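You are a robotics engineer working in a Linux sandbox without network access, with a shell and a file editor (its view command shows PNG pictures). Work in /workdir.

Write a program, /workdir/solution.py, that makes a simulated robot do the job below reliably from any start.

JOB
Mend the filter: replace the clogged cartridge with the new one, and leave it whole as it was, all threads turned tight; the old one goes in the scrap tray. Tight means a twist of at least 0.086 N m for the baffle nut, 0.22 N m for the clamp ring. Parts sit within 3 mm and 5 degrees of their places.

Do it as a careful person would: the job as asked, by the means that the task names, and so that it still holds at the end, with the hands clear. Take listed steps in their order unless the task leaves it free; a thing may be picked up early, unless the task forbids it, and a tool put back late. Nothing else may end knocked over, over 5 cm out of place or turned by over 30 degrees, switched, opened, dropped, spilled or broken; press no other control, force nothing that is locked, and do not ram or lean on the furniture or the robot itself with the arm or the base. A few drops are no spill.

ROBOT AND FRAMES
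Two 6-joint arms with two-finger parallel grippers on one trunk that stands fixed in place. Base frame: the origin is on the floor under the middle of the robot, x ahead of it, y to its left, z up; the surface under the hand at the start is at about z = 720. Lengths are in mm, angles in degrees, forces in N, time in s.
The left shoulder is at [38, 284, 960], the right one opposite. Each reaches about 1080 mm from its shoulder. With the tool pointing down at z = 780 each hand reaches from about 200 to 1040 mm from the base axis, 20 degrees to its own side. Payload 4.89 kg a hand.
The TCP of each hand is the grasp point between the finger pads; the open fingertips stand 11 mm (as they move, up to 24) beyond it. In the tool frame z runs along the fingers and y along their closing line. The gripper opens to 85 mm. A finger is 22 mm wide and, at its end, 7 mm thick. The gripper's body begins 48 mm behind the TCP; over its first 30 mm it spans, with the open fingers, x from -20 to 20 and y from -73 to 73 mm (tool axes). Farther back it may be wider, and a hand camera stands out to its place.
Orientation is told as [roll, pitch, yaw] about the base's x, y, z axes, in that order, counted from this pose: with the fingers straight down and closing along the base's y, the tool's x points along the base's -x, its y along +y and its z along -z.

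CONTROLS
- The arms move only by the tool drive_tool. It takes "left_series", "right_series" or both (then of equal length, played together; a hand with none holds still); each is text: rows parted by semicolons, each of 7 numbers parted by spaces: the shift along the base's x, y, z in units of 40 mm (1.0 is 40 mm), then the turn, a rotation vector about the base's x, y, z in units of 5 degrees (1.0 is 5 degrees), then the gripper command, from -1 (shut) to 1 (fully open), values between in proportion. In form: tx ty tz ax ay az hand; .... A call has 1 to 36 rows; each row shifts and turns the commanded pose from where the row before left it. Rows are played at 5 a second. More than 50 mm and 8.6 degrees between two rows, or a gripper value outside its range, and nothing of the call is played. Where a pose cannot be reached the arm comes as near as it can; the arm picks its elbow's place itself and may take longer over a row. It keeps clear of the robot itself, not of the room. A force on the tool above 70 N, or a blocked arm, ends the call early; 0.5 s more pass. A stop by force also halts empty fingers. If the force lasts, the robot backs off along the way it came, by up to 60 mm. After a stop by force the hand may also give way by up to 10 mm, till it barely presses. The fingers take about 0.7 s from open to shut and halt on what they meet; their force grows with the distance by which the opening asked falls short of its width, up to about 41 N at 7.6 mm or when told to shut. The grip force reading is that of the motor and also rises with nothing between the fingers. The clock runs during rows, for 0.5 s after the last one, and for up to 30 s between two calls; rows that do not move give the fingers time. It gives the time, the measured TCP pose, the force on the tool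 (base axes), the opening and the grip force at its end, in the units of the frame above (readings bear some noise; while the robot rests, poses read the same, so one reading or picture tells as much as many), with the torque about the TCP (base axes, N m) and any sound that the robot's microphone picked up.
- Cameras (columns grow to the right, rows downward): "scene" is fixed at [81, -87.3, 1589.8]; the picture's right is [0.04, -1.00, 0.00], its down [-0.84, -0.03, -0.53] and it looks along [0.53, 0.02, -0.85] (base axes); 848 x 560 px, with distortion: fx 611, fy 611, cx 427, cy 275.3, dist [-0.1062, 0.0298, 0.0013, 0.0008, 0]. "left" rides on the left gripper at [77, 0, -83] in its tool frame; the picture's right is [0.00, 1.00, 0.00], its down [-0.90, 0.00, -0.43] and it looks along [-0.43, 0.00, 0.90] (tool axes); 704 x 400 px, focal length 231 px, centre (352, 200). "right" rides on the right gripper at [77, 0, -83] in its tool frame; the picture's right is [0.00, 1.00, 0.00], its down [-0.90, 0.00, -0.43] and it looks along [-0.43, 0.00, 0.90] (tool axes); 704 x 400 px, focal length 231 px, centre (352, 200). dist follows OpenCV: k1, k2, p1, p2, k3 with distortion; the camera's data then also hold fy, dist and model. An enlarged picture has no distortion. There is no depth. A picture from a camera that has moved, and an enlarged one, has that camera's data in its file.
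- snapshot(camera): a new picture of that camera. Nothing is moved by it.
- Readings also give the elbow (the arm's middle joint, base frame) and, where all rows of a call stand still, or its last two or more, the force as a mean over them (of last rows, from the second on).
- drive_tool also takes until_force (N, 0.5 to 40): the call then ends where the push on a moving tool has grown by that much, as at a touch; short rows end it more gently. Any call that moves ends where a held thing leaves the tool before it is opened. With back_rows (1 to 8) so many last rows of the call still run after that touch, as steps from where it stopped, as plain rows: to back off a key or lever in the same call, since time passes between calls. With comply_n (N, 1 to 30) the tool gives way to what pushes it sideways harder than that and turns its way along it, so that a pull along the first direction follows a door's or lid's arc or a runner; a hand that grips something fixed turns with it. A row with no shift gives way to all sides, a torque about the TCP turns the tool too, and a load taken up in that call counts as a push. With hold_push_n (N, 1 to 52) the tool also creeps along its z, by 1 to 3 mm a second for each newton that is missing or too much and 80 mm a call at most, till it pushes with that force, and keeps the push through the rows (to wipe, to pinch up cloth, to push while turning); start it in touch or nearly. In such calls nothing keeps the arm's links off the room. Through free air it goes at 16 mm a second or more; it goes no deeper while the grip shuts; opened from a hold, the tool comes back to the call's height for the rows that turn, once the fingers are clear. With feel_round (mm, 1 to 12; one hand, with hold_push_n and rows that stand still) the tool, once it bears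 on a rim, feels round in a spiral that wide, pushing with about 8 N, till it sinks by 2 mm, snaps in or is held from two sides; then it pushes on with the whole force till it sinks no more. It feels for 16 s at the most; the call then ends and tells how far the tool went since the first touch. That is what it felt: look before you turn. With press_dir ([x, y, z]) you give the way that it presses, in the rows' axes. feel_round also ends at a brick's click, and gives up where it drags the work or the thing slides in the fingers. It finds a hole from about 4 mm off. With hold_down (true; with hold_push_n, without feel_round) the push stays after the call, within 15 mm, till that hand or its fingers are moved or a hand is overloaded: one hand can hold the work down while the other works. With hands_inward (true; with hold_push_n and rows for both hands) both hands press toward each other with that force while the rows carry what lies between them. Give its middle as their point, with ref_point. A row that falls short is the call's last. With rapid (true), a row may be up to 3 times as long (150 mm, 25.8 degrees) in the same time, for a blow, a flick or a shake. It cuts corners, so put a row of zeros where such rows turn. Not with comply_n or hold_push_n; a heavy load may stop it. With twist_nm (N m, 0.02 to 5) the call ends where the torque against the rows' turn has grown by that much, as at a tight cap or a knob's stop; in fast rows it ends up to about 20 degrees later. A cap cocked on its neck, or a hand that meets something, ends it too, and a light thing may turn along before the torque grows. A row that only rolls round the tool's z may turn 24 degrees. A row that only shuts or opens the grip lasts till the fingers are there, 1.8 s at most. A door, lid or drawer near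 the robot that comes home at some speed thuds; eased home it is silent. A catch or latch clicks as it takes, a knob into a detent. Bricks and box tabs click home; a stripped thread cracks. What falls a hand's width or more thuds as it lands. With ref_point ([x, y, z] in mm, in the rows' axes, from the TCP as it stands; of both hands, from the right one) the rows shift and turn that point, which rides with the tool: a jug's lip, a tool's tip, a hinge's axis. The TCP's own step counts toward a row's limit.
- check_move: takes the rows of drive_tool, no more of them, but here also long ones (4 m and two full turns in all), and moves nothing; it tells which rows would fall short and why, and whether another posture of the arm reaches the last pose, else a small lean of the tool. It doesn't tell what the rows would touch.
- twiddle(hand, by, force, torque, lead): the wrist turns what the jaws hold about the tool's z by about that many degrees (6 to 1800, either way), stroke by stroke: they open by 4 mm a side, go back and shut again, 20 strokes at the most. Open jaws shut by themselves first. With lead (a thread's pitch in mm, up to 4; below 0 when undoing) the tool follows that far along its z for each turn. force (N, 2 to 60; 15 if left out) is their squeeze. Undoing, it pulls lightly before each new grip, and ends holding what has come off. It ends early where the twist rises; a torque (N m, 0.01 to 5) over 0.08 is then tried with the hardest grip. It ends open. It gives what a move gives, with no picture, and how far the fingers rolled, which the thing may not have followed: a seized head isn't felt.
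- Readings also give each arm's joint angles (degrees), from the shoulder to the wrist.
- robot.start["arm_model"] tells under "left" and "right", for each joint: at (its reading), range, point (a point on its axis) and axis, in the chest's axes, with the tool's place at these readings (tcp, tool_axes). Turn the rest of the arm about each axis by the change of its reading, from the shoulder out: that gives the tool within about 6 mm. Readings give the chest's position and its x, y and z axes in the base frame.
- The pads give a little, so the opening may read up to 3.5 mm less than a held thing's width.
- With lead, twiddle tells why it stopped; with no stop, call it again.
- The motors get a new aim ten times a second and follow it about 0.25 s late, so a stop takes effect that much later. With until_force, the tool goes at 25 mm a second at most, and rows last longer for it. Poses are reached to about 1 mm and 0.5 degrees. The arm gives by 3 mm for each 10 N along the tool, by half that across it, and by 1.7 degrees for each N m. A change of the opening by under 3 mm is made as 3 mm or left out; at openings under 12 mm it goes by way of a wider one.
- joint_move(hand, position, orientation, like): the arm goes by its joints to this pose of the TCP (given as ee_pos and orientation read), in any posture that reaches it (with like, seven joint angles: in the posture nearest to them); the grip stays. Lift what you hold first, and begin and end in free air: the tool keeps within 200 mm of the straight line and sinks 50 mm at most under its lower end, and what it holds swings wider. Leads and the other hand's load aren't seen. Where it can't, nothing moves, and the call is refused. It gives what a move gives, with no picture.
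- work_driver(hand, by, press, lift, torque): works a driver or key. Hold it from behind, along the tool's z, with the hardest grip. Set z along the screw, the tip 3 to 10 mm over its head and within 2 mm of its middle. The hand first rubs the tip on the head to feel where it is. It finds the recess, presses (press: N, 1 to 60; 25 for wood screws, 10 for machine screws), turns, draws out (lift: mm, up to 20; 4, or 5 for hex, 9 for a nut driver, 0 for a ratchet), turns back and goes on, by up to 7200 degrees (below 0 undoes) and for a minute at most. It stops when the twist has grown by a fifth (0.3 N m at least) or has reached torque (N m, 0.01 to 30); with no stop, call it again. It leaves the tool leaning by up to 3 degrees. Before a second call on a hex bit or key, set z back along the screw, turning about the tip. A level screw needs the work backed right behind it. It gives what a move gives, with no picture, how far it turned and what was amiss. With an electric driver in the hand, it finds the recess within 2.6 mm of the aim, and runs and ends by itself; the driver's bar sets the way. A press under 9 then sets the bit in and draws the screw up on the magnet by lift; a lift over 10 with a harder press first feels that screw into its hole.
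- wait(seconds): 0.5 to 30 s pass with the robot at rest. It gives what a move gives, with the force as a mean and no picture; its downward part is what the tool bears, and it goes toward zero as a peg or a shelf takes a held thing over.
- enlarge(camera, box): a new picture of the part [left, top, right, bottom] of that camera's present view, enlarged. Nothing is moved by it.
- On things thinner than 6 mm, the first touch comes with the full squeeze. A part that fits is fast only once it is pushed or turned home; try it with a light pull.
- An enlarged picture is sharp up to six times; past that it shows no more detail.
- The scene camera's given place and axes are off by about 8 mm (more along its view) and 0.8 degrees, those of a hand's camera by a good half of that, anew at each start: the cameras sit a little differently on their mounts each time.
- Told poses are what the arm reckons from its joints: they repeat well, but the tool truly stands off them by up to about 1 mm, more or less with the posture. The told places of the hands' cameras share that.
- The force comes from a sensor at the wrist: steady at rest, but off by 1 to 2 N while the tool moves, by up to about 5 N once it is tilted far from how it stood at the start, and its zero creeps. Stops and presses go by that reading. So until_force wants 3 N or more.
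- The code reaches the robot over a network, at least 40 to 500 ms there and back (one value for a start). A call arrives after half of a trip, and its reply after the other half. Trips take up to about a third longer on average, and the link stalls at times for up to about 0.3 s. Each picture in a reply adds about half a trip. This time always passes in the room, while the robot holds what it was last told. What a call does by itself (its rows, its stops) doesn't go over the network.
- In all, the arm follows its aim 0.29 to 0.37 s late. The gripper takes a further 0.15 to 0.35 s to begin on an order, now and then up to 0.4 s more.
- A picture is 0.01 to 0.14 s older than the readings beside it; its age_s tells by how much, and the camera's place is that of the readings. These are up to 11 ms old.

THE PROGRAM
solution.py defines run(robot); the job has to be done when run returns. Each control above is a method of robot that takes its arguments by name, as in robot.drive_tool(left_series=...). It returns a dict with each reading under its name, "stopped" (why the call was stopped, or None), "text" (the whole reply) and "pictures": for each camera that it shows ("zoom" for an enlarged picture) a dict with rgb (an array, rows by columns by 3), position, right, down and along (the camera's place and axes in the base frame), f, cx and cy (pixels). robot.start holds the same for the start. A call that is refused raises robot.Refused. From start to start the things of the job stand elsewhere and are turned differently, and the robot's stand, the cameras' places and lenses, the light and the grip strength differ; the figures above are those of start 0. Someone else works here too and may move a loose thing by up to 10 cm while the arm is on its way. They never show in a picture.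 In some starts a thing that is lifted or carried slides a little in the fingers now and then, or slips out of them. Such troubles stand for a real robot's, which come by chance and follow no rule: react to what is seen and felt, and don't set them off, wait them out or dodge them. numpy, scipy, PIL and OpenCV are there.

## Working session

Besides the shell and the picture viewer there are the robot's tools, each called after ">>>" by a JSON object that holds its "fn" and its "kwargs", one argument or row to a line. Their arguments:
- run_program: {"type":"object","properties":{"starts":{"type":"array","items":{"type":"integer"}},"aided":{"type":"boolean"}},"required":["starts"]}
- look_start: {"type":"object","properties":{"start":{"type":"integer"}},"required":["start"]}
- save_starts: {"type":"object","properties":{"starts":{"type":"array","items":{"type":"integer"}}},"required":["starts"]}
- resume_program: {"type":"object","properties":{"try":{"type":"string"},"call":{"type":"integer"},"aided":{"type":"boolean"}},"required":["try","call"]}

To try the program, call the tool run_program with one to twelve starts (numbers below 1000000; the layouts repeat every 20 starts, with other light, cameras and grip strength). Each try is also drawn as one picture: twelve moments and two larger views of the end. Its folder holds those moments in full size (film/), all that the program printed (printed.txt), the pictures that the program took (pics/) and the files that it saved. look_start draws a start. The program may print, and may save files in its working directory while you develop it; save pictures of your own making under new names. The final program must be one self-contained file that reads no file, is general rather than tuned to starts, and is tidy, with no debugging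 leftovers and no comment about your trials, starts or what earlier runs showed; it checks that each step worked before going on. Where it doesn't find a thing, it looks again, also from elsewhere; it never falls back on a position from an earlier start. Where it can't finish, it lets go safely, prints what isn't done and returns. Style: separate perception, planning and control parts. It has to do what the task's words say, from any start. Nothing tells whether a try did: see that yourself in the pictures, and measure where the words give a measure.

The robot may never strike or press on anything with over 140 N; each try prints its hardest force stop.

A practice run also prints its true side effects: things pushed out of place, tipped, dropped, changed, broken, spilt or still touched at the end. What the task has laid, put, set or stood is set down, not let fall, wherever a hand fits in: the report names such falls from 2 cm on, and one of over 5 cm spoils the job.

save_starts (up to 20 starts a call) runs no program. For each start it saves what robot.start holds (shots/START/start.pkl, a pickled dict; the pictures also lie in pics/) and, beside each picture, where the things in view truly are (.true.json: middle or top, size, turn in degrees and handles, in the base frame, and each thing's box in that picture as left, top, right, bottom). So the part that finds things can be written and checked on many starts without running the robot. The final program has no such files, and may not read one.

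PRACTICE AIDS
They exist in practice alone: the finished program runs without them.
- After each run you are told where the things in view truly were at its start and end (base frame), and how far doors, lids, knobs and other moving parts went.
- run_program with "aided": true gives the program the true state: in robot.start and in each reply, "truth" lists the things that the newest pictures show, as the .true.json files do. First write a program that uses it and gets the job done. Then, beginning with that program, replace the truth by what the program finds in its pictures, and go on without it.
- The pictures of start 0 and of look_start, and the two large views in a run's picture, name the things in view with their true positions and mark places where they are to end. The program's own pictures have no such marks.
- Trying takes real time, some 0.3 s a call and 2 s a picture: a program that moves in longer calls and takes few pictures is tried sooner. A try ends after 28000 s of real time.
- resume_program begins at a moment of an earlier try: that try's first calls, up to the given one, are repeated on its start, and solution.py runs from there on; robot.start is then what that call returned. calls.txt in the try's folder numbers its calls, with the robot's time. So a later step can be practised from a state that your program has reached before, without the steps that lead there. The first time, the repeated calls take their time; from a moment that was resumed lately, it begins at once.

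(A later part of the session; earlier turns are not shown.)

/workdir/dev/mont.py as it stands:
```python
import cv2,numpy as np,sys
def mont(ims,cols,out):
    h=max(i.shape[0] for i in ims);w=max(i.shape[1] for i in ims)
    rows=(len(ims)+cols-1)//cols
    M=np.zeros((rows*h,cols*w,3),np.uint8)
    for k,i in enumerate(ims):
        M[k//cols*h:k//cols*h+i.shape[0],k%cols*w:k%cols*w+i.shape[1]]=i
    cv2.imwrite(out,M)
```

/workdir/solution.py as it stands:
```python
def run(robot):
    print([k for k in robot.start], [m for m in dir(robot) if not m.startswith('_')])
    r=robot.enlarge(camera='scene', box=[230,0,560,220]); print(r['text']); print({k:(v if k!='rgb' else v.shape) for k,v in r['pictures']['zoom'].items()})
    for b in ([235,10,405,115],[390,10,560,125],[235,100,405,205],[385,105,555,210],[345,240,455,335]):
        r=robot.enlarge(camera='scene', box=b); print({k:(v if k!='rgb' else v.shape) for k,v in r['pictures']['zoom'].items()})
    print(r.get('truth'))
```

>>> {"fn": "run_program", "kwargs": {
  "starts": [10],
  "aided": true
}}

```text
start 10: the program ran to its end; ended at 2 s after 6 calls; force stops 0; side effects: none; picture: runs/002_start10/film.png
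truly, at the start (base frame, mm): new cartridge middle [639.0, -129.0, 736.0], turned -155.0 degrees; filter bowl middle [625.0, 0.0, 804.0], turned -90.0 degrees; bowl guard middle [625.0, 0.0, 802.0], turned -90.0 degrees; baffle nut middle [625.0, 0.0, 812.0], turned -90.0 degrees; clamp ring middle [625.0, 0.0, 766.0], turned -90.0 degrees; clogged cartridge middle [625.0, 0.0, 787.0], turned -90.0 degrees; scrap tray top [655.0, 145.0, 724.0], turned -90.0 degrees; dimmer knob middle [605.0, 252.0, 728.0], turned -90.0 degrees; panel switch middle [513.0, 315.0, 733.0], turned -95.0 degrees; dimmer module middle [695.0, 248.0, 740.0], turned -84.0 degrees; opal cover middle [582.0, 375.0, 727.0], turned -87.0 degrees; scrap tray middle [655.0, 145.0, 732.0], turned -90.0 degrees; opal cover middle [640.0, 375.0, 727.0], turned -92.0 degrees; driver box middle [515.0, 410.0, 735.0], turned -86.0 degrees; light bar middle [698.0, 375.0, 731.0], turned -92.0 degrees; light bar middle [750.0, 375.0, 731.0], turned -88.0 degrees
truly, at the end (base frame, mm): new cartridge middle [639.0, -129.0, 736.0], turned -155.0 degrees; filter bowl middle [625.0, 0.0, 804.0], turned -90.0 degrees; bowl guard middle [625.0, 0.0, 802.0], turned -90.0 degrees; baffle nut middle [625.0, 0.0, 812.0], turned -90.0 degrees; clamp ring middle [625.0, 0.0, 766.0], turned -90.0 degrees; clogged cartridge middle [625.0, 0.0, 787.0], turned -90.0 degrees; scrap tray top [655.0, 145.0, 724.0], turned -90.0 degrees; dimmer knob middle [605.0, 252.0, 728.0], turned -90.0 degrees; panel switch middle [513.0, 315.0, 733.0], turned -95.0 degrees; dimmer module middle [695.0, 248.0, 740.0], turned -84.0 degrees; opal cover middle [582.0, 375.0, 727.0], turned -87.0 degrees; scrap tray middle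 [655.0, 145.0, 732.0], turned -90.0 degrees; opal cover middle [640.0, 375.0, 727.0], turned -92.0 degrees; driver box middle [515.0, 410.0, 735.0], turned -86.0 degrees; light bar middle [698.0, 375.0, 731.0], turned -92.0 degrees; light bar middle [750.0, 375.0, 731.0], turned -88.0 degrees
 'age_s': 0.089, 'rgb': (565, 848, 3)}
{'position': array([ 282.5,  -64.8, 1653.8]), 'right': array([ 0.0997, -0.995 ,  0.    ]), 'down': array([-0.9216, -0.0923, -0.377 ]), 'along': array([ 0.3751,  0.0376, -0.9262]), 'f': 4092.9, 'cx': 584.7, 'cy': 209.8, 'age_s': 0.092, 'rgb': (565, 848, 3)}
[{'name': 'new cartridge', 'centre': [639.0, -129.0, 736.0], 'size': [24.0, 24.0, 32.0], 'yaw': -155.0, 'tilt': 0, 'foot_top_z': [720.0, 752.0]}, {'name': 'filter bowl', 'centre': [625.0, 0.0, 804.0], 'size': [49.0, 49.0, 81.0], 'yaw': -90.0, 'tilt': 0, 'foot_top_z': [764.0, 845.0]}, {'name': 'bowl guard', 'centre': [625.0, 0.0, 802.0], 'size': [49.0, 49.0, 71.0], 'yaw': -90.0, 'tilt': 0, 'foot_top_z': [767.0, 838.0]}, {'name': 'baffle nut', 'centre': [625.0, 0.0, 812.0], 'size': [29.0, 29.0, 17.0], 'yaw': -90.0, 'tilt': 0, 'foot_top_z': [803.0, 820.0]}, {'name': 'clamp ring', 'centre': [625.0, 0.0, 766.0], 'size': [59.0, 59.0, 16.0], 'yaw': -90.0, 'tilt': 0, 'foot_top_z': [758.0, 774.0]}, {'name': 'clogged cartridge', 'centre': [625.0, 0.0, 787.0], 'size': [24.0, 24.0, 32.0], 'yaw': -90.0, 'tilt': 0, 'foot_top_z': [771.0, 803.0]}, {'name': 'scrap tray', 'top': [655.0, 145.0, 724.0], 'size': [70.0, 110.0], 'yaw': -90.0}, {'name': 'dimmer knob', 'centre': [605.0, 252.0, 728.0], 'size': [28.0, 28.0, 17.0], 'yaw': -90.0, 'tilt': 0, 'foot_top_z': [720.0, 737.0]}, {'name': 'panel switch', 'centre': [513.0, 315.0, 733.0], 'size': [25.0, 33.0, 27.0], 'yaw': -95.0, 'tilt': 0, 'foot_top_z': [720.0, 747.0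]}, {'name': 'dimmer module', 'centre': [695.0, 248.0, 740.0], 'size': [34.0, 34.0, 40.0], 'yaw': -84.0, 'tilt': 0, 'foot_top_z': [720.0, 760.0]}, {'name': 'opal cover', 'centre': [582.0, 375.0, 727.0], 'size': [137.0, 25.0, 15.0], 'yaw': -87.0, 'tilt': 0, 'foot_top_z': [720.0, 735.0]}, {'name': 'scrap tray', 'centre': [655.0, 145.0, 732.0], 'size': [80.0, 120.0, 25.0], 'yaw': -90.0, 'tilt': 0, 'foot_top_z': [720.0, 745.0]}, {'name': 'opal cover', 'centre': [640.0, 375.0, 727.0], 'size': [137.0, 25.0, 15.0], 'yaw': -92.0, 'tilt': 0, 'foot_top_z': [720.0, 735.0]}, {'name': 'driver box', 'centre': [515.0, 410.0, 735.0], 'size': [68.0, 32.0, 30.0], 'yaw': -86.0, 'tilt': 0, 'foot_top_z': [720.0, 750.0]}, {'name': 'light bar', 'centre': [698.0, 375.0, 731.0], 'size': [130.0, 18.0, 22.0], 'yaw': -92.0, 'tilt': 0, 'foot_top_z': [720.0, 742.0]}, {'name': 'light bar', 'centre': [750.0, 375.0, 731.0], 'size': [130.0, 18.0, 22.0], 'yaw': -88.0, 'tilt': 0, 'foot_top_z': [720.0, 742.0]}]
```

```bash
cd /workdir/runs/002_start10; ls . pics; head -c 1800 printed.txt; cat calls.txt; cd ../..; python3 -c "
import sys,glob;sys.path.insert(0,'dev')
from mont import *
f=sorted(glob.glob('runs/002_start10/pics/*zoom*.png'))
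mont([cv2.imread(x) for x in f[1:5]],2,'dev/m.png')"
```

```text
.:
calls.txt
film
film.png
pics
printed.txt
solution.py

pics:
000_left.json
000_left.png
000_right.json
000_right.png
000_scene.json
000_scene.png
001_zoom.json
001_zoom.png
002_zoom.json
002_zoom.png
003_zoom.json
003_zoom.png
004_zoom.json
004_zoom.png
005_zoom.json
005_zoom.png
006_zoom.json
006_zoom.png
['stopped', 'text', 'time_s', 'left_ee_pos', 'left_orientation', 'left_force', 'left_wrist_torque', 'left_opening', 'left_grasp_force', 'left_joint angles', 'left_elbow', 'right_ee_pos', 'right_orientation', 'right_force', 'right_wrist_torque', 'right_opening', 'right_grasp_force', 'right_joint angles', 'right_elbow', 'chest position', 'chest axes', 'truth', 'pictures', 'arm_model'] ['Refused', 'start']
2.48 times; it has an f, cx and cy of its own
{'position': array([ 282.5,  -64.8, 1653.8]), 'right': array([ 0.0997, -0.995 ,  0.    ]), 'down': array([-0.9216, -0.0923, -0.377 ]), 'along': array([ 0.3751,  0.0376, -0.9262]), 'f': 1710.9, 'cx': 506.8, 'cy': 702.6, 'age_s': 0.121, 'rgb': (565, 848, 3)}
{'position': array([ 282.5,  -64.8, 1653.8]), 'right': array([ 0.0997, -0.995 ,  0.    ]), 'down': array([-0.9216, -0.0923, -0.377 ]), 'along': array([ 0.3751,  0.0376, -0.9262]), 'f': 3340.4, 'cx': 955.3, 'cy': 1333.7, 'age_s': 0.115, 'rgb': (565, 848, 3)}
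{'position': array([ 282.5,  -64.8, 1653.8]), 'right': array([ 0.0997, -0.995 ,  0.    ]), 'down': array([-0.9216, -0.0923, -0.377 ]), 'along': array([ 0.3751,  0.0376, -0.9262]), 'f': 3255.4, 'cx': 192.8, 'cy': 1279.6, 'age_s': 0.082, 'rgb': (565, 848, 3)}
{'position': array([ 282.5,  -64.8, 1653.8]), 'right': array([ 0.0997, -0.995 ,  0.    ]), 'down': array([-0.9216, -0.0923, -0.377 ]), 'along': array([ 0.3751,  0.0376, -0.9262]), 'f': 3375.4, 'cx': 956.0, 'cy': 891.7, 'age_s': 0.085, 'rgb': (565, 848, 3)}
{'position': array([ 282.5,  -64.8, 1653.8]), 'right': array([ 0.0997, -0.995 ,  0.    ]), 'down': array([-0.9216, -0.0923, -0.377 ]), 'along': array([ 0.3751,  0.0376, -0.9262]), 'f': 3405.9, 'cx': 209.2, 'cy': 869.7, 'age_s': 0.089, 'rgb': (565, 848, 3)}
{'position': array([ 282.5,  -64.8, 1653.8]), 'right': array1 0.1 s enlarge
2 0.4 s enlarge
3 0.7 s enlarge
4 0.9 s enlarge
5 1.2 s enlarge
6 1.5 s enlarge
```

View /workdir/dev/m.png

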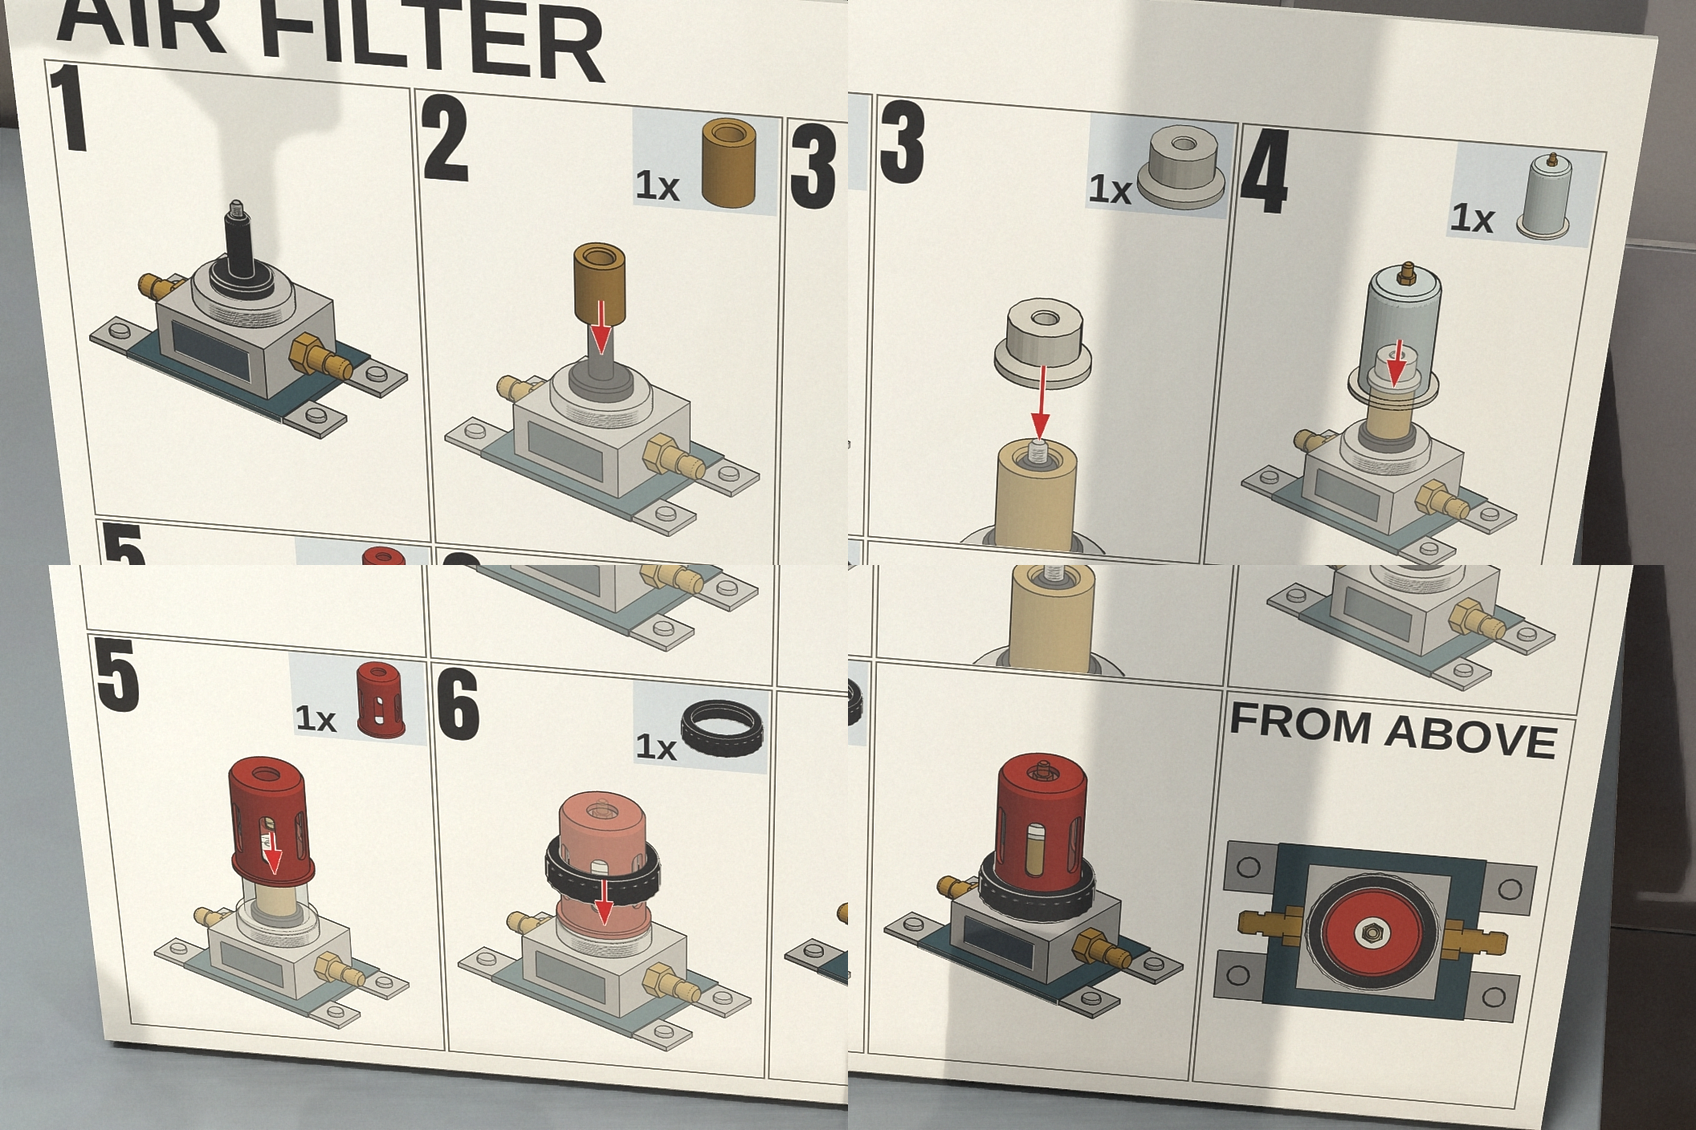

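View /workdir/runs/002_start10/pics/006_zoom.png

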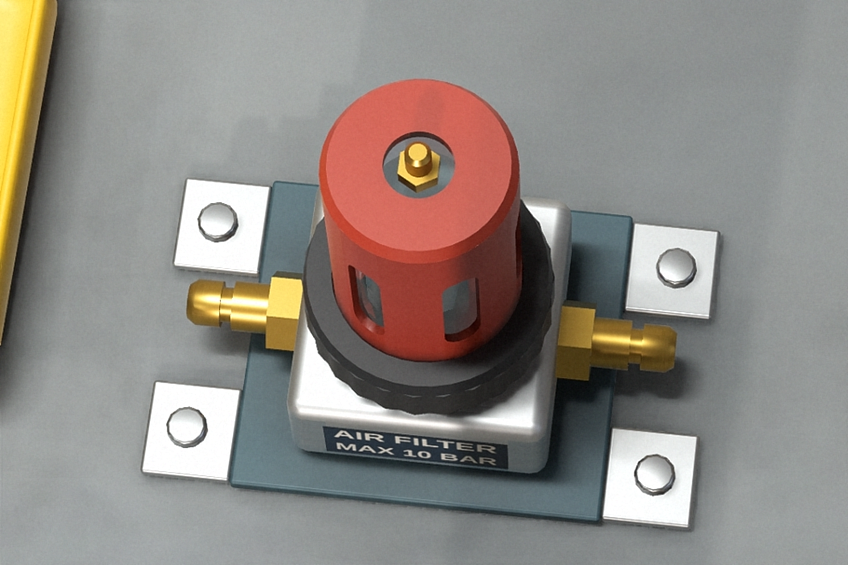

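```bash
cd /workdir; cat > dev/lib0.py <<'E'
import numpy as np, cv2, time, pickle
from scipy.spatial.transform import Rotation as Rot
R0=np.diag([-1.,1.,-1.])
def rz(a): return Rot.from_euler('z',a,degrees=True).as_matrix()
def ry(a): return Rot.from_euler('y',a,degrees=True).as_matrix()
def ori(yaw=0,tilt=0): return rz(yaw)@ry(-tilt)@R0
def gv(w): return float(np.clip(w/85*2-1,-1,1))
def truth(r,keys=('cartr','bowl','nut','ring')):
    return '; '.join(f"{t['name']} {t['centre']} y{t['yaw']} t{t['tilt']}" for t in r.get('truth',[]) if any(k in t['name'] for k in keys) and 'centre' in t)
class Hand:
    def __init__(s,robot,side,g=None):
        s.r=robot;s.side=side;s.take(robot.start);s.g=gv(s.open) if g is None else g
    def take(s,r):
        s.last=r;k=s.side
        s.p=np.array(r[k+'_ee_pos'],float);s.R=Rot.from_euler('xyz',r[k+'_orientation'],degrees=True).as_matrix()@R0
        s.F=np.array(r[k+'_force'],float);s.T=np.array(r[k+'_wrist_torque'],float);s.open=r[k+'_opening'];s.gf=r[k+'_grasp_force'];s.q=r[k+'_joint angles']
        return r
    def show(s,tag=''):
        r=s.last
        extra=[l for l in r['text'].split('\n') if not l.startswith(('left_','right_','chest','time_s'))]
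        print(f"{tag} t{r['time_s']} p{s.p} o{r[s.side+'_orientation']} F{s.F} T{s.T} w{s.open} g{s.gf} {extra if extra else ''}")
    def rows(s,rows,**kw):
        txt='; '.join(' '.join(f'{v:.5f}' for v in (*(np.array(d)/40),*(np.array(a)/5),g)) for d,a,g in rows)
        return s.take(s.r.drive_tool(**{s.side+'_series':txt},**kw))
    def rel(s,d=(0,0,0),a=(0,0,0),w=None,step=30,astep=8,still=0,**kw):
        if w is not None: s.g=gv(w)
        d=np.array(d,float);a=np.array(a,float)
        n=int(max(1,np.ceil(np.linalg.norm(d)/step),np.ceil(np.linalg.norm(a)/astep)))
        rows=[(d/n,a/n,s.g)]*n+[((0,0,0),(0,0,0),s.g)]*still
        for i in range(0,len(rows),36):
            r=s.rows(rows[i:i+36],**kw)
            if r['stopped']: break
        return r
    def go(s,p=None,R=None,**kw):
        d=np.zeros(3) if p is None else np.array(p)-s.p
        a=np.zeros(3) if R is None else Rot.from_matrix(R@s.R.T).as_rotvec(degrees=True)
        return s.rel(d,a,**kw)
    def grip(s,w,n=3,**kw):
        s.g=gv(w);return s.rows([((0,0,0),(0,0,0),s.g)]*n,**kw)
def proj(c,P):
    d=np.array(P)-c['position'];z=d@c['along']
    return np.array([c['cx']+c['f']*(d@c['right'])/z,c['cy']+c['f']*(d@c['down'])/z])
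def handcam(h):
    return dict(position=h.p+h.R@[77,0,-83],right=h.R@[0,1,0],down=h.R@[-.9026,0,-.4305],along=h.R@[-.4305,0,.9026],f=230.7,cx=352,cy=200)
def zoom(robot,h,P,k=4):
    u,v=proj(handcam(h),P);w,hh=352/k,200/k
    u=np.clip(u,w,704-w);v=np.clip(v,hh,400-hh)
    return robot.enlarge(camera=h.side,box=[int(u-w),int(v-hh),int(u+w),int(v+hh)])
E
cat > dev/e.py <<'E'
def run(robot):
    H=Hand(robot,'right');L=Hand(robot,'left')
    c=np.array([625,0,0.])
    L.go(c+[0,190,900],ori(-90,45));L.show('L')
    H.go(c+[0,0,900]);H.show('above');print(H.last['text'],list(H.last['pictures']))
    H.rel([0,0,0]);H.show('zero')
    H.go(c+[0,0,900]);H.show('again')
    zoom(robot,H,c+[0,0,838],2)
    H.go(c+[0,0,820],w=66);H.show()
    H.go(c+[0,0,765],step=3,until_force=4);H.show('touch66')
    zoom(robot,L,c+[0,0,810],3)
    robot.enlarge(camera='scene', box=[345,240,455,335])
    H.rel([0,0,10]);H.show();H.grip(85);H.show()
    H.go(c+[0,0,765],step=2,until_force=4);H.show('touch85')
    zoom(robot,L,c+[0,0,810],3)
    robot.snapshot(camera='right')
    H.go(c+[0,0,900])
E
cat dev/lib0.py dev/e.py > solution.py
```

```text
(no output)
```

>>> {"fn": "run_program", "kwargs": {
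  "starts": [10],
  "aided": true
}}

```text
start 10: the program ran to its end; ended at 22 s after 15 calls; force stops 0; side effects: none; picture: runs/003_start10/film.png
truly, at the start (base frame, mm): new cartridge middle [639.0, -129.0, 736.0], turned -155.0 degrees; filter bowl middle [625.0, 0.0, 804.0], turned -90.0 degrees; bowl guard middle [625.0, 0.0, 802.0], turned -90.0 degrees; baffle nut middle [625.0, 0.0, 812.0], turned -90.0 degrees; clamp ring middle [625.0, 0.0, 766.0], turned -90.0 degrees; clogged cartridge middle [625.0, 0.0, 787.0], turned -90.0 degrees; scrap tray top [655.0, 145.0, 724.0], turned -90.0 degrees; dimmer knob middle [605.0, 252.0, 728.0], turned -90.0 degrees; panel switch middle [513.0, 315.0, 733.0], turned -95.0 degrees; dimmer module middle [695.0, 248.0, 740.0], turned -84.0 degrees; opal cover middle [582.0, 375.0, 727.0], turned -87.0 degrees; scrap tray middle [655.0, 145.0, 732.0], turned -90.0 degrees; opal cover middle [640.0, 375.0, 727.0], turned -92.0 degrees; driver box middle [515.0, 410.0, 735.0], turned -86.0 degrees; light bar middle [698.0, 375.0, 731.0], turned -92.0 degrees; light bar middle [750.0, 375.0, 731.0], turned -88.0 degrees
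truly, at the end (base frame, mm): new cartridge middle [639.0, -129.0, 736.0], turned -155.0 degrees; filter bowl middle [625.0, 0.0, 804.0], turned -90.0 degrees; bowl guard middle [625.0, 0.0, 802.0], turned -90.0 degrees; baffle nut middle [625.0, 0.0, 812.0], turned -90.0 degrees; clamp ring middle [625.0, 0.0, 766.0], turned -90.0 degrees; clogged cartridge middle [625.0, 0.0, 787.0], turned -90.0 degrees; scrap tray top [655.0, 145.0, 724.0], turned -90.0 degrees; scrap tray middle [655.0, 145.0, 732.0], turned -90.0 degrees; dimmer knob middle [605.0, 252.0, 728.0], turned -90.0 degrees; dimmer module middle [695.0, 248.0, 740.0], turned -84.0 degrees; panel switch middle [513.0, 315.0, 733.0], turned -95.0 degrees; opal cover middle [640.0, 375.0, 727.0], turned -92.0 degrees; opal cover middle [582.0, 375.0, 727.0], turned -87.0 degrees; light bar middle [698.0, 375.0, 731.0], turned -92.0 degrees; air filter leaflet middle [876.0, 41.0, 853.0], turned -89.0 degrees; light bar middle [750.0, 375.0, 731.0], turned -88.0 degrees
000e-01 9.001e+02] o[-0.1, 0.0, 0.0] F[ 0.2  0.1 -0.3] T[0.   0.01 0.  ] w85.2 g0.1 ["right joints allow a turn about the tool's z of: [150.0, -200.0]"]
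time_s: 6.6
left_ee_pos: [626.1, 188.9, 900.5]
left_orientation: [0.3, -45.0, -90.2]
left_force: [1.5, 0.1, -1.1]
left_wrist_torque: [-0.1, 0.22, -0.13]
left_opening: 85.2
left_grasp_force: 0.1
left_joint angles: [-7.6, 23.0, 0.0, 109.9, 125.7, 45.5, -100.6]
left_elbow: [224.8, 435.1, 1351.0]
right_ee_pos: [625.2, 0.4, 900.1]
right_orientation: [-0.1, 0.0, 0.0]
right_force: [0.2, 0.1, -0.3]
right_wrist_torque: [0.0, 0.01, 0.0]
right_opening: 85.2
right_grasp_force: 0.1
right_joint angles: [25.7, 34.1, 0.0, 81.6, 115.7, 90.1, 25.7]
right_elbow: [272.0, -310.0, 1312.2]
right joints allow a turn about the tool's z of: [150.0, -200.0]
chest position: [0.1, -0.0, 960.1]
chest axes: [[1.0, 0.0001, 0.0], [-0.0001, 1.0, -0.0001], [0.0, 0.0001, 1.0]] []
zero t7.7 p[6.252e+02 3.000e-01 9.002e+02] o[0.1, 0.0, 0.0] F[ 0.1 -0.2  0.1] T[0.03 0.   0.  ] w85.2 g0.0 ["right joints allow a turn about the tool's z of: [150.0, -200.0]"]
again t8.7 p[6.252e+02 3.000e-01 9.002e+02] o[0.0, 0.0, 0.0] F[ 0.2 -0.3  0.1] T[0.05 0.   0.01] w85.2 g0.0 ["right joints allow a turn about the tool's z of: [150.0, -200.0]"]
 t11.0 p[ 6.248e+02 -2.000e-01  8.203e+02] o[0.0, 0.0, 0.0] F[ 0.1 -0.2  0. ] T[0.04 0.01 0.02] w66.0 g0.0 ["right joints allow a turn about the tool's z of: [150.0, -200.0]"]
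touch66 t13.8 p[ 6.244e+02 -1.000e-01  7.966e+02] o[0.1, 0.0, 0.0] F[-0.3 -0.6  1.1] T[ 0.08 -0.04  0.02] w66.0 g0.1 ["right joints allow a turn about the tool's z of: [150.0, -200.0]", "stopped in row 11 (right hand): the force on the tool changed by as much as was asked; the commanded pose now lies on the row's line, as far along as the tool got"]
 t15.4 p[ 6.244e+02 -3.000e-01  8.068e+02] o[0.1, -0.1, 0.0] F[-0.1 -0.2 -0.3] T[ 0.04  0.   -0.01] w66.4 g0.1 ["right joints allow a turn about the tool's z of: [150.0, -200.0]"]
 t17.4 p[ 6.245e+02 -2.000e-01  8.069e+02] o[0.1, -0.1, 0.0] F[-0.2 -0.3 -0.3] T[ 0.04 -0.03 -0.01] w85.2 g0.0 ["right joints allow a turn about the tool's z of: [150.0, -200.0]"]
touch85 t19.6 p[ 6.243e+02 -2.000e-01  7.965e+02] o[0.1, 0.0, 0.0] F[ 0.1 -0.1  0.7] T[ 0.02 -0.01  0.  ] w85.2 g0.1 ["right joints allow a turn about the tool's z of: [150.0, -200.0]", "stopped in row 7 (right hand): the force on the tool changed by as much as was asked; the commanded pose now lies on the row's line, as far along as the tool got"]
```

```bash
cd /workdir; d=$(ls -d runs/* | tail -1); cat $d/printed.txt; ls $d/pics
```

```text
L t3.4 p[626.2 188.8 900.6] o[0.2, -45.0, -90.1] F[ 2.  -0.3 -1.6] T[-0.12  0.25 -0.18] w85.2 g0.2 ["left joints allow a turn about the tool's z of: [70.0, -270.0]"]
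above t6.6 p[6.252e+02 4.000e-01 9.001e+02] o[-0.1, 0.0, 0.0] F[ 0.2  0.1 -0.3] T[0.   0.01 0.  ] w85.2 g0.1 ["right joints allow a turn about the tool's z of: [150.0, -200.0]"]
time_s: 6.6
left_ee_pos: [626.1, 188.9, 900.5]
left_orientation: [0.3, -45.0, -90.2]
left_force: [1.5, 0.1, -1.1]
left_wrist_torque: [-0.1, 0.22, -0.13]
left_opening: 85.2
left_grasp_force: 0.1
left_joint angles: [-7.6, 23.0, 0.0, 109.9, 125.7, 45.5, -100.6]
left_elbow: [224.8, 435.1, 1351.0]
right_ee_pos: [625.2, 0.4, 900.1]
right_orientation: [-0.1, 0.0, 0.0]
right_force: [0.2, 0.1, -0.3]
right_wrist_torque: [0.0, 0.01, 0.0]
right_opening: 85.2
right_grasp_force: 0.1
right_joint angles: [25.7, 34.1, 0.0, 81.6, 115.7, 90.1, 25.7]
right_elbow: [272.0, -310.0, 1312.2]
right joints allow a turn about the tool's z of: [150.0, -200.0]
chest position: [0.1, -0.0, 960.1]
chest axes: [[1.0, 0.0001, 0.0], [-0.0001, 1.0, -0.0001], [0.0, 0.0001, 1.0]] []
zero t7.7 p[6.252e+02 3.000e-01 9.002e+02] o[0.1, 0.0, 0.0] F[ 0.1 -0.2  0.1] T[0.03 0.   0.  ] w85.2 g0.0 ["right joints allow a turn about the tool's z of: [150.0, -200.0]"]
again t8.7 p[6.252e+02 3.000e-01 9.002e+02] o[0.0, 0.0, 0.0] F[ 0.2 -0.3  0.1] T[0.05 0.   0.01] w85.2 g0.0 ["right joints allow a turn about the tool's z of: [150.0, -200.0]"]
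 t11.0 p[ 6.248e+02 -2.000e-01  8.203e+02] o[0.0, 0.0, 0.0] F[ 0.1 -0.2  0. ] T[0.04 0.01 0.02] w66.0 g0.0 ["right joints allow a turn about the tool's z of: [150.0, -200.0]"]
touch66 t13.8 p[ 6.244e+02 -1.000e-01  7.966e+02] o[0.1, 0.0, 0.0] F[-0.3 -0.6  1.1] T[ 0.08 -0.04  0.02] w66.0 g0.1 ["right joints allow a turn about the tool's z of: [150.0, -200.0]", "stopped in row 11 (right hand): the force on the tool changed by as much as was asked; the commanded pose now lies on the row's line, as far along as the tool got"]
 t15.4 p[ 6.244e+02 -3.000e-01  8.068e+02] o[0.1, -0.1, 0.0] F[-0.1 -0.2 -0.3] T[ 0.04  0.   -0.01] w66.4 g0.1 ["right joints allow a turn about the tool's z of: [150.0, -200.0]"]
 t17.4 p[ 6.245e+02 -2.000e-01  8.069e+02] o[0.1, -0.1, 0.0] F[-0.2 -0.3 -0.3] T[ 0.04 -0.03 -0.01] w85.2 g0.0 ["right joints allow a turn about the tool's z of: [150.0, -200.0]"]
touch85 t19.6 p[ 6.243e+02 -2.000e-01  7.965e+02] o[0.1, 0.0, 0.0] F[ 0.1 -0.1  0.7] T[ 0.02 -0.01  0.  ] w85.2 g0.1 ["right joints allow a turn about the tool's z of: [150.0, -200.0]", "stopped in row 7 (right hand): the force on the tool changed by as much as was asked; the commanded pose now lies on the row's line, as far along as the tool got"]
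000_left.json
000_left.png
000_right.json
000_right.png
000_scene.json
000_scene.png
006_zoom.json
006_zoom.png
010_zoom.json
010_zoom.png
011_zoom.json
011_zoom.png
016_zoom.json
016_zoom.png
017_right.json
017_right.png
```

```bash
cd /workdir; cat > dev/m.py <<'E'
import sys,glob,os
sys.path.insert(0,'/workdir/dev')
from mont import *
# usage: m.py run pattern cols scale
run=sys.argv[1]
run=sorted(glob.glob('/workdir/runs/*'))[-1] if run=='-' else glob.glob(f'/workdir/runs/{run}*')[0]
f=[]
for p in sys.argv[2].split(','): f+=sorted(x for x in glob.glob(f'{run}/pics/{p}*.png')+glob.glob(f'{run}/{p}*.png')+glob.glob(f'{run}/{p}*.jpg') if not os.path.basename(x).startswith(('000','film')) or p.startswith('000'))
sc=float(sys.argv[4]) if len(sys.argv)>4 else 1
ims=[]
for x in f:
    i=cv2.resize(cv2.imread(x),None,fx=sc,fy=sc,interpolation=cv2.INTER_AREA);cv2.putText(i,os.path.basename(x)[:-4],(5,15),0,.5,(0,255,0),1);ims.append(i)
mont(ims,int(sys.argv[3]),'/workdir/dev/m.png')
E
python3 dev/m.py - '0' 2 .85
```

```text
(no output)
```

View /workdir/dev/m.png

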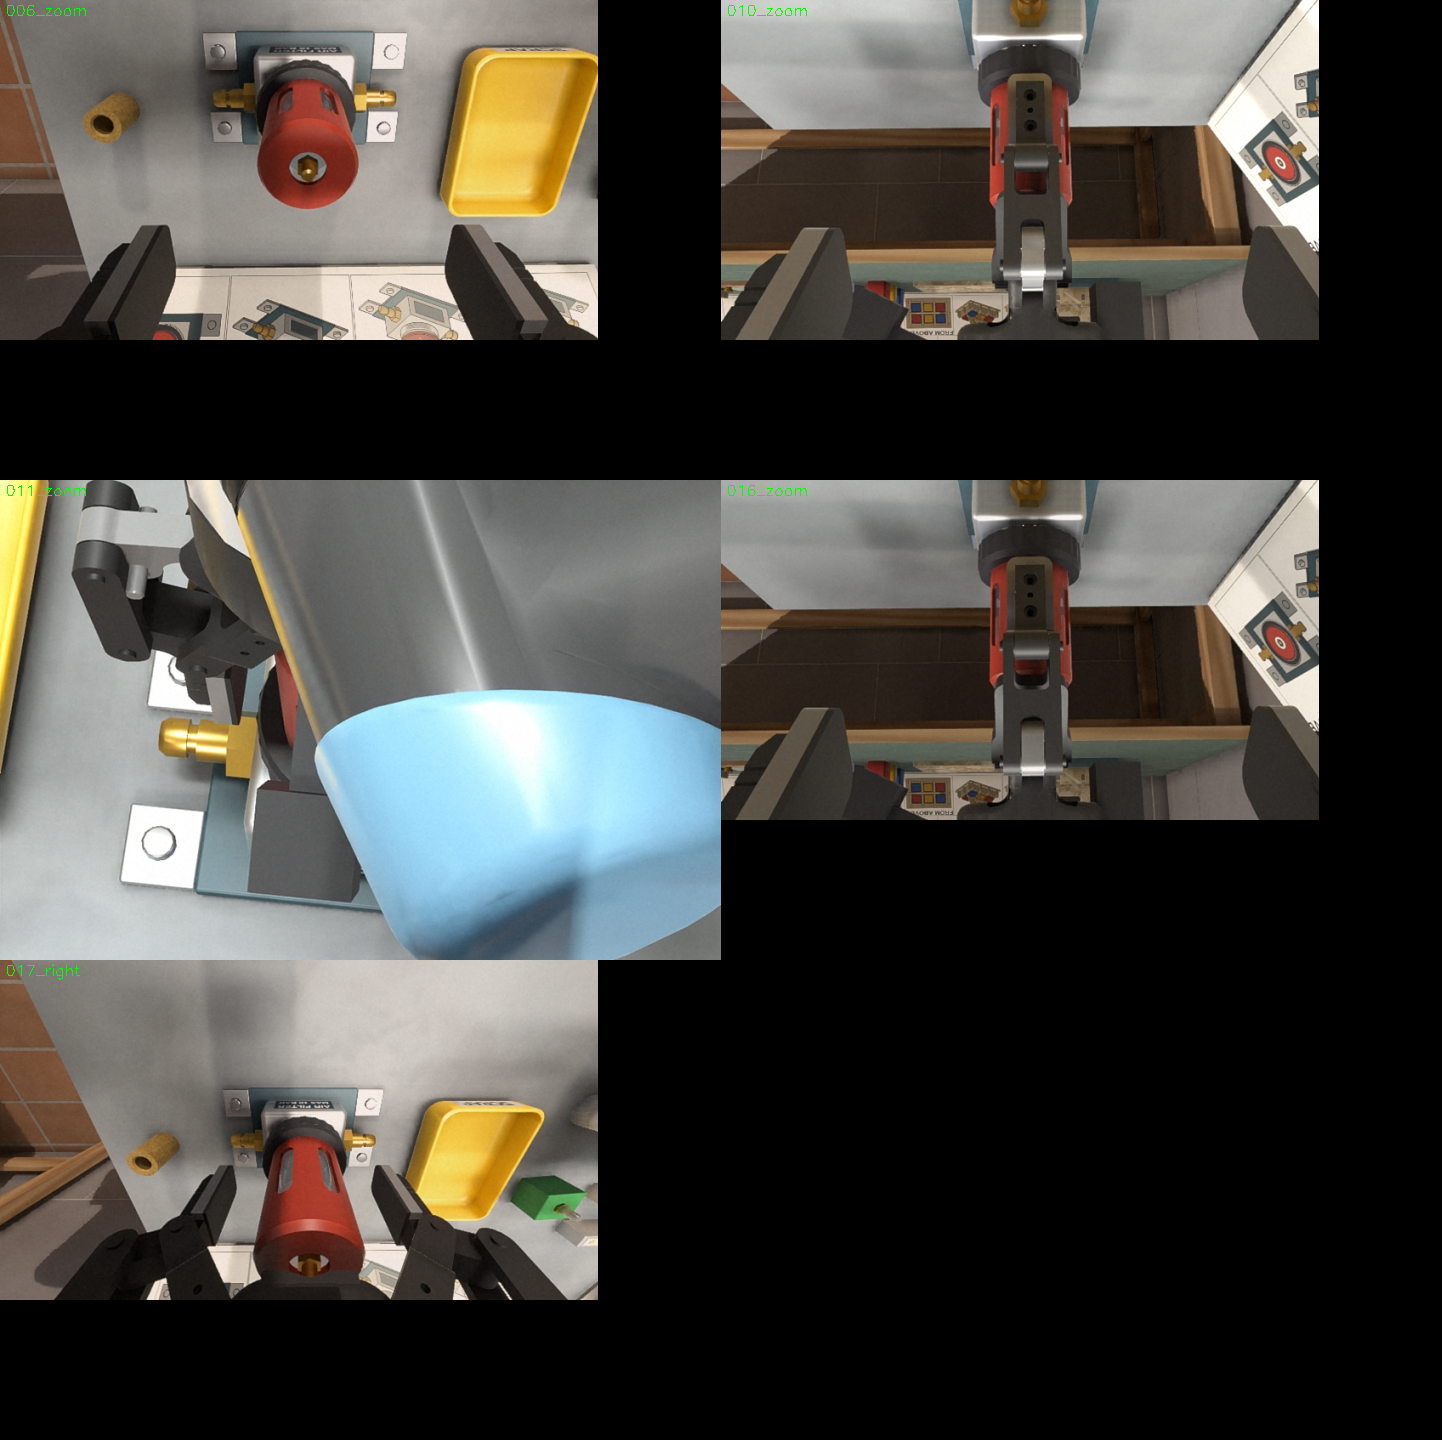

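```bash
cd /workdir; python3 - <<'E'
s=open('dev/lib0.py').read()
s=s.replace("R0=np.diag","np.set_printoptions(suppress=True,precision=2,linewidth=200)\nR0=np.diag")
s=s.replace("('left_','right_','chest','time_s')","('left_','right_','chest','time_s','left joints','right joints')")
s=s.replace("extra=[l for","extra=[l.split('; the commanded')[0] for")
s+='''
import builtins
_log=open('log.txt','w')
def print(*a):
    builtins.print(*a,file=_log,flush=True)
'''
open('dev/lib0.py','w').write(s)
E
cat > dev/e.py <<'E'
def run(robot):
    H=Hand(robot,'right');L=Hand(robot,'left')
    c=np.array([625,0,0.])
    L.go(c+[0,260,1000],ori(-90,65));L.show('L')
    H.go(c+[0,0,900]);H.show('above')
    zoom(robot,L,c+[0,0,970],2.5)
    L.go(c+[0,230,850],ori(-90,50));L.show('L')
    def pose(yaw,back=0,z=781): 
        R=ori(yaw,45); return c+[0,0,z]+rz(yaw)@[-4,0,0]-back*R[:,2],R
    H.go(*pose(0,70,830));H.show()
    H.go(*pose(0,50),w=75);H.show()
    H.go(*pose(0,0),step=5,until_force=5);H.show('at ring')
    zoom(robot,L,c+[-40,0,800],2.5)
    robot.snapshot(camera='right')
    L.go(c+[-50,330,1050],ori(0,0))
    H.grip(0);H.show('grip');print(truth(H.last))
    H.grip(0);H.show('grip')
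    y=0
    def arc(y0,y1,lead=0,**kw):
        n=int(np.ceil(abs(y1-y0)/6));ys=np.linspace(y0,y1,n+1)
        return H.rows([(pose(b)[0]-pose(a)[0]+[0,0,lead*(b-a)/360],(0,0,b-a),H.g) for a,b in zip(ys,ys[1:])],**kw)
    for k in range(6):
        arc(y,y+10);y+=10;H.show(f'y{y}');print(truth(H.last,['ring','guard']),H.q)
    for k in range(8):
        H.grip(72);arc(60,-60);H.show('back');H.grip(0);H.show('grip');arc(-60,60,2);H.show('turned');print(truth(H.last,['ring','guard']))
        if k%2: zoom(robot,H,c+[0,0,775],3)
E
cat dev/lib0.py dev/e.py > solution.py
```

```text
(no output)
```

>>> {"fn": "run_program", "kwargs": {
  "starts": [10],
  "aided": true
}}

```text
start 10: the program ran to its end; ended at 144 s after 54 calls; force stops 0; side effects: af ring is still touched; picture: runs/004_start10/film.png
truly, at the start (base frame, mm): new cartridge middle [639.0, -129.0, 736.0], turned -155.0 degrees; filter bowl middle [625.0, 0.0, 804.0], turned -90.0 degrees; bowl guard middle [625.0, 0.0, 802.0], turned -90.0 degrees; baffle nut middle [625.0, 0.0, 812.0], turned -90.0 degrees; clamp ring middle [625.0, 0.0, 766.0], turned -90.0 degrees; clogged cartridge middle [625.0, 0.0, 787.0], turned -90.0 degrees; scrap tray top [655.0, 145.0, 724.0], turned -90.0 degrees; dimmer knob middle [605.0, 252.0, 728.0], turned -90.0 degrees; panel switch middle [513.0, 315.0, 733.0], turned -95.0 degrees; dimmer module middle [695.0, 248.0, 740.0], turned -84.0 degrees; opal cover middle [582.0, 375.0, 727.0], turned -87.0 degrees; scrap tray middle [655.0, 145.0, 732.0], turned -90.0 degrees; opal cover middle [640.0, 375.0, 727.0], turned -92.0 degrees; driver box middle [515.0, 410.0, 735.0], turned -86.0 degrees; light bar middle [698.0, 375.0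, 731.0], turned -92.0 degrees; light bar middle [750.0, 375.0, 731.0], turned -88.0 degrees
truly, at the end (base frame, mm): new cartridge middle [639.0, -129.0, 736.0], turned -155.0 degrees; filter bowl middle [625.0, 0.0, 804.0], turned -90.0 degrees; bowl guard middle [625.0, 0.0, 802.0], turned -90.0 degrees; baffle nut middle [625.0, 0.0, 812.0], turned -90.0 degrees; clamp ring middle [625.0, 0.0, 770.0], turned -149.0 degrees; clogged cartridge middle [625.0, 0.0, 787.0], turned -90.0 degrees; scrap tray top [655.0, 145.0, 724.0], turned -90.0 degrees; scrap tray middle [655.0, 145.0, 732.0], turned -90.0 degrees; air filter leaflet middle [876.0, 41.0, 853.0], turned -89.0 degrees; dimmer knob middle [605.0, 252.0, 728.0], turned -90.0 degrees; dimmer module middle [695.0, 248.0, 740.0], turned -84.0 degrees; panel switch middle [513.0, 315.0, 733.0], turned -95.0 degrees; opal cover middle [582.0, 375.0, 727.0], turned -87.0 degrees; opal cover middle [640.0, 375.0, 727.0], turned -92.0 degrees; driver box middle [515.0, 410.0, 735.0], turned -86.0 degrees; light bar middle [698.0, 375.0, 731.0], turned -92.0 degrees
```

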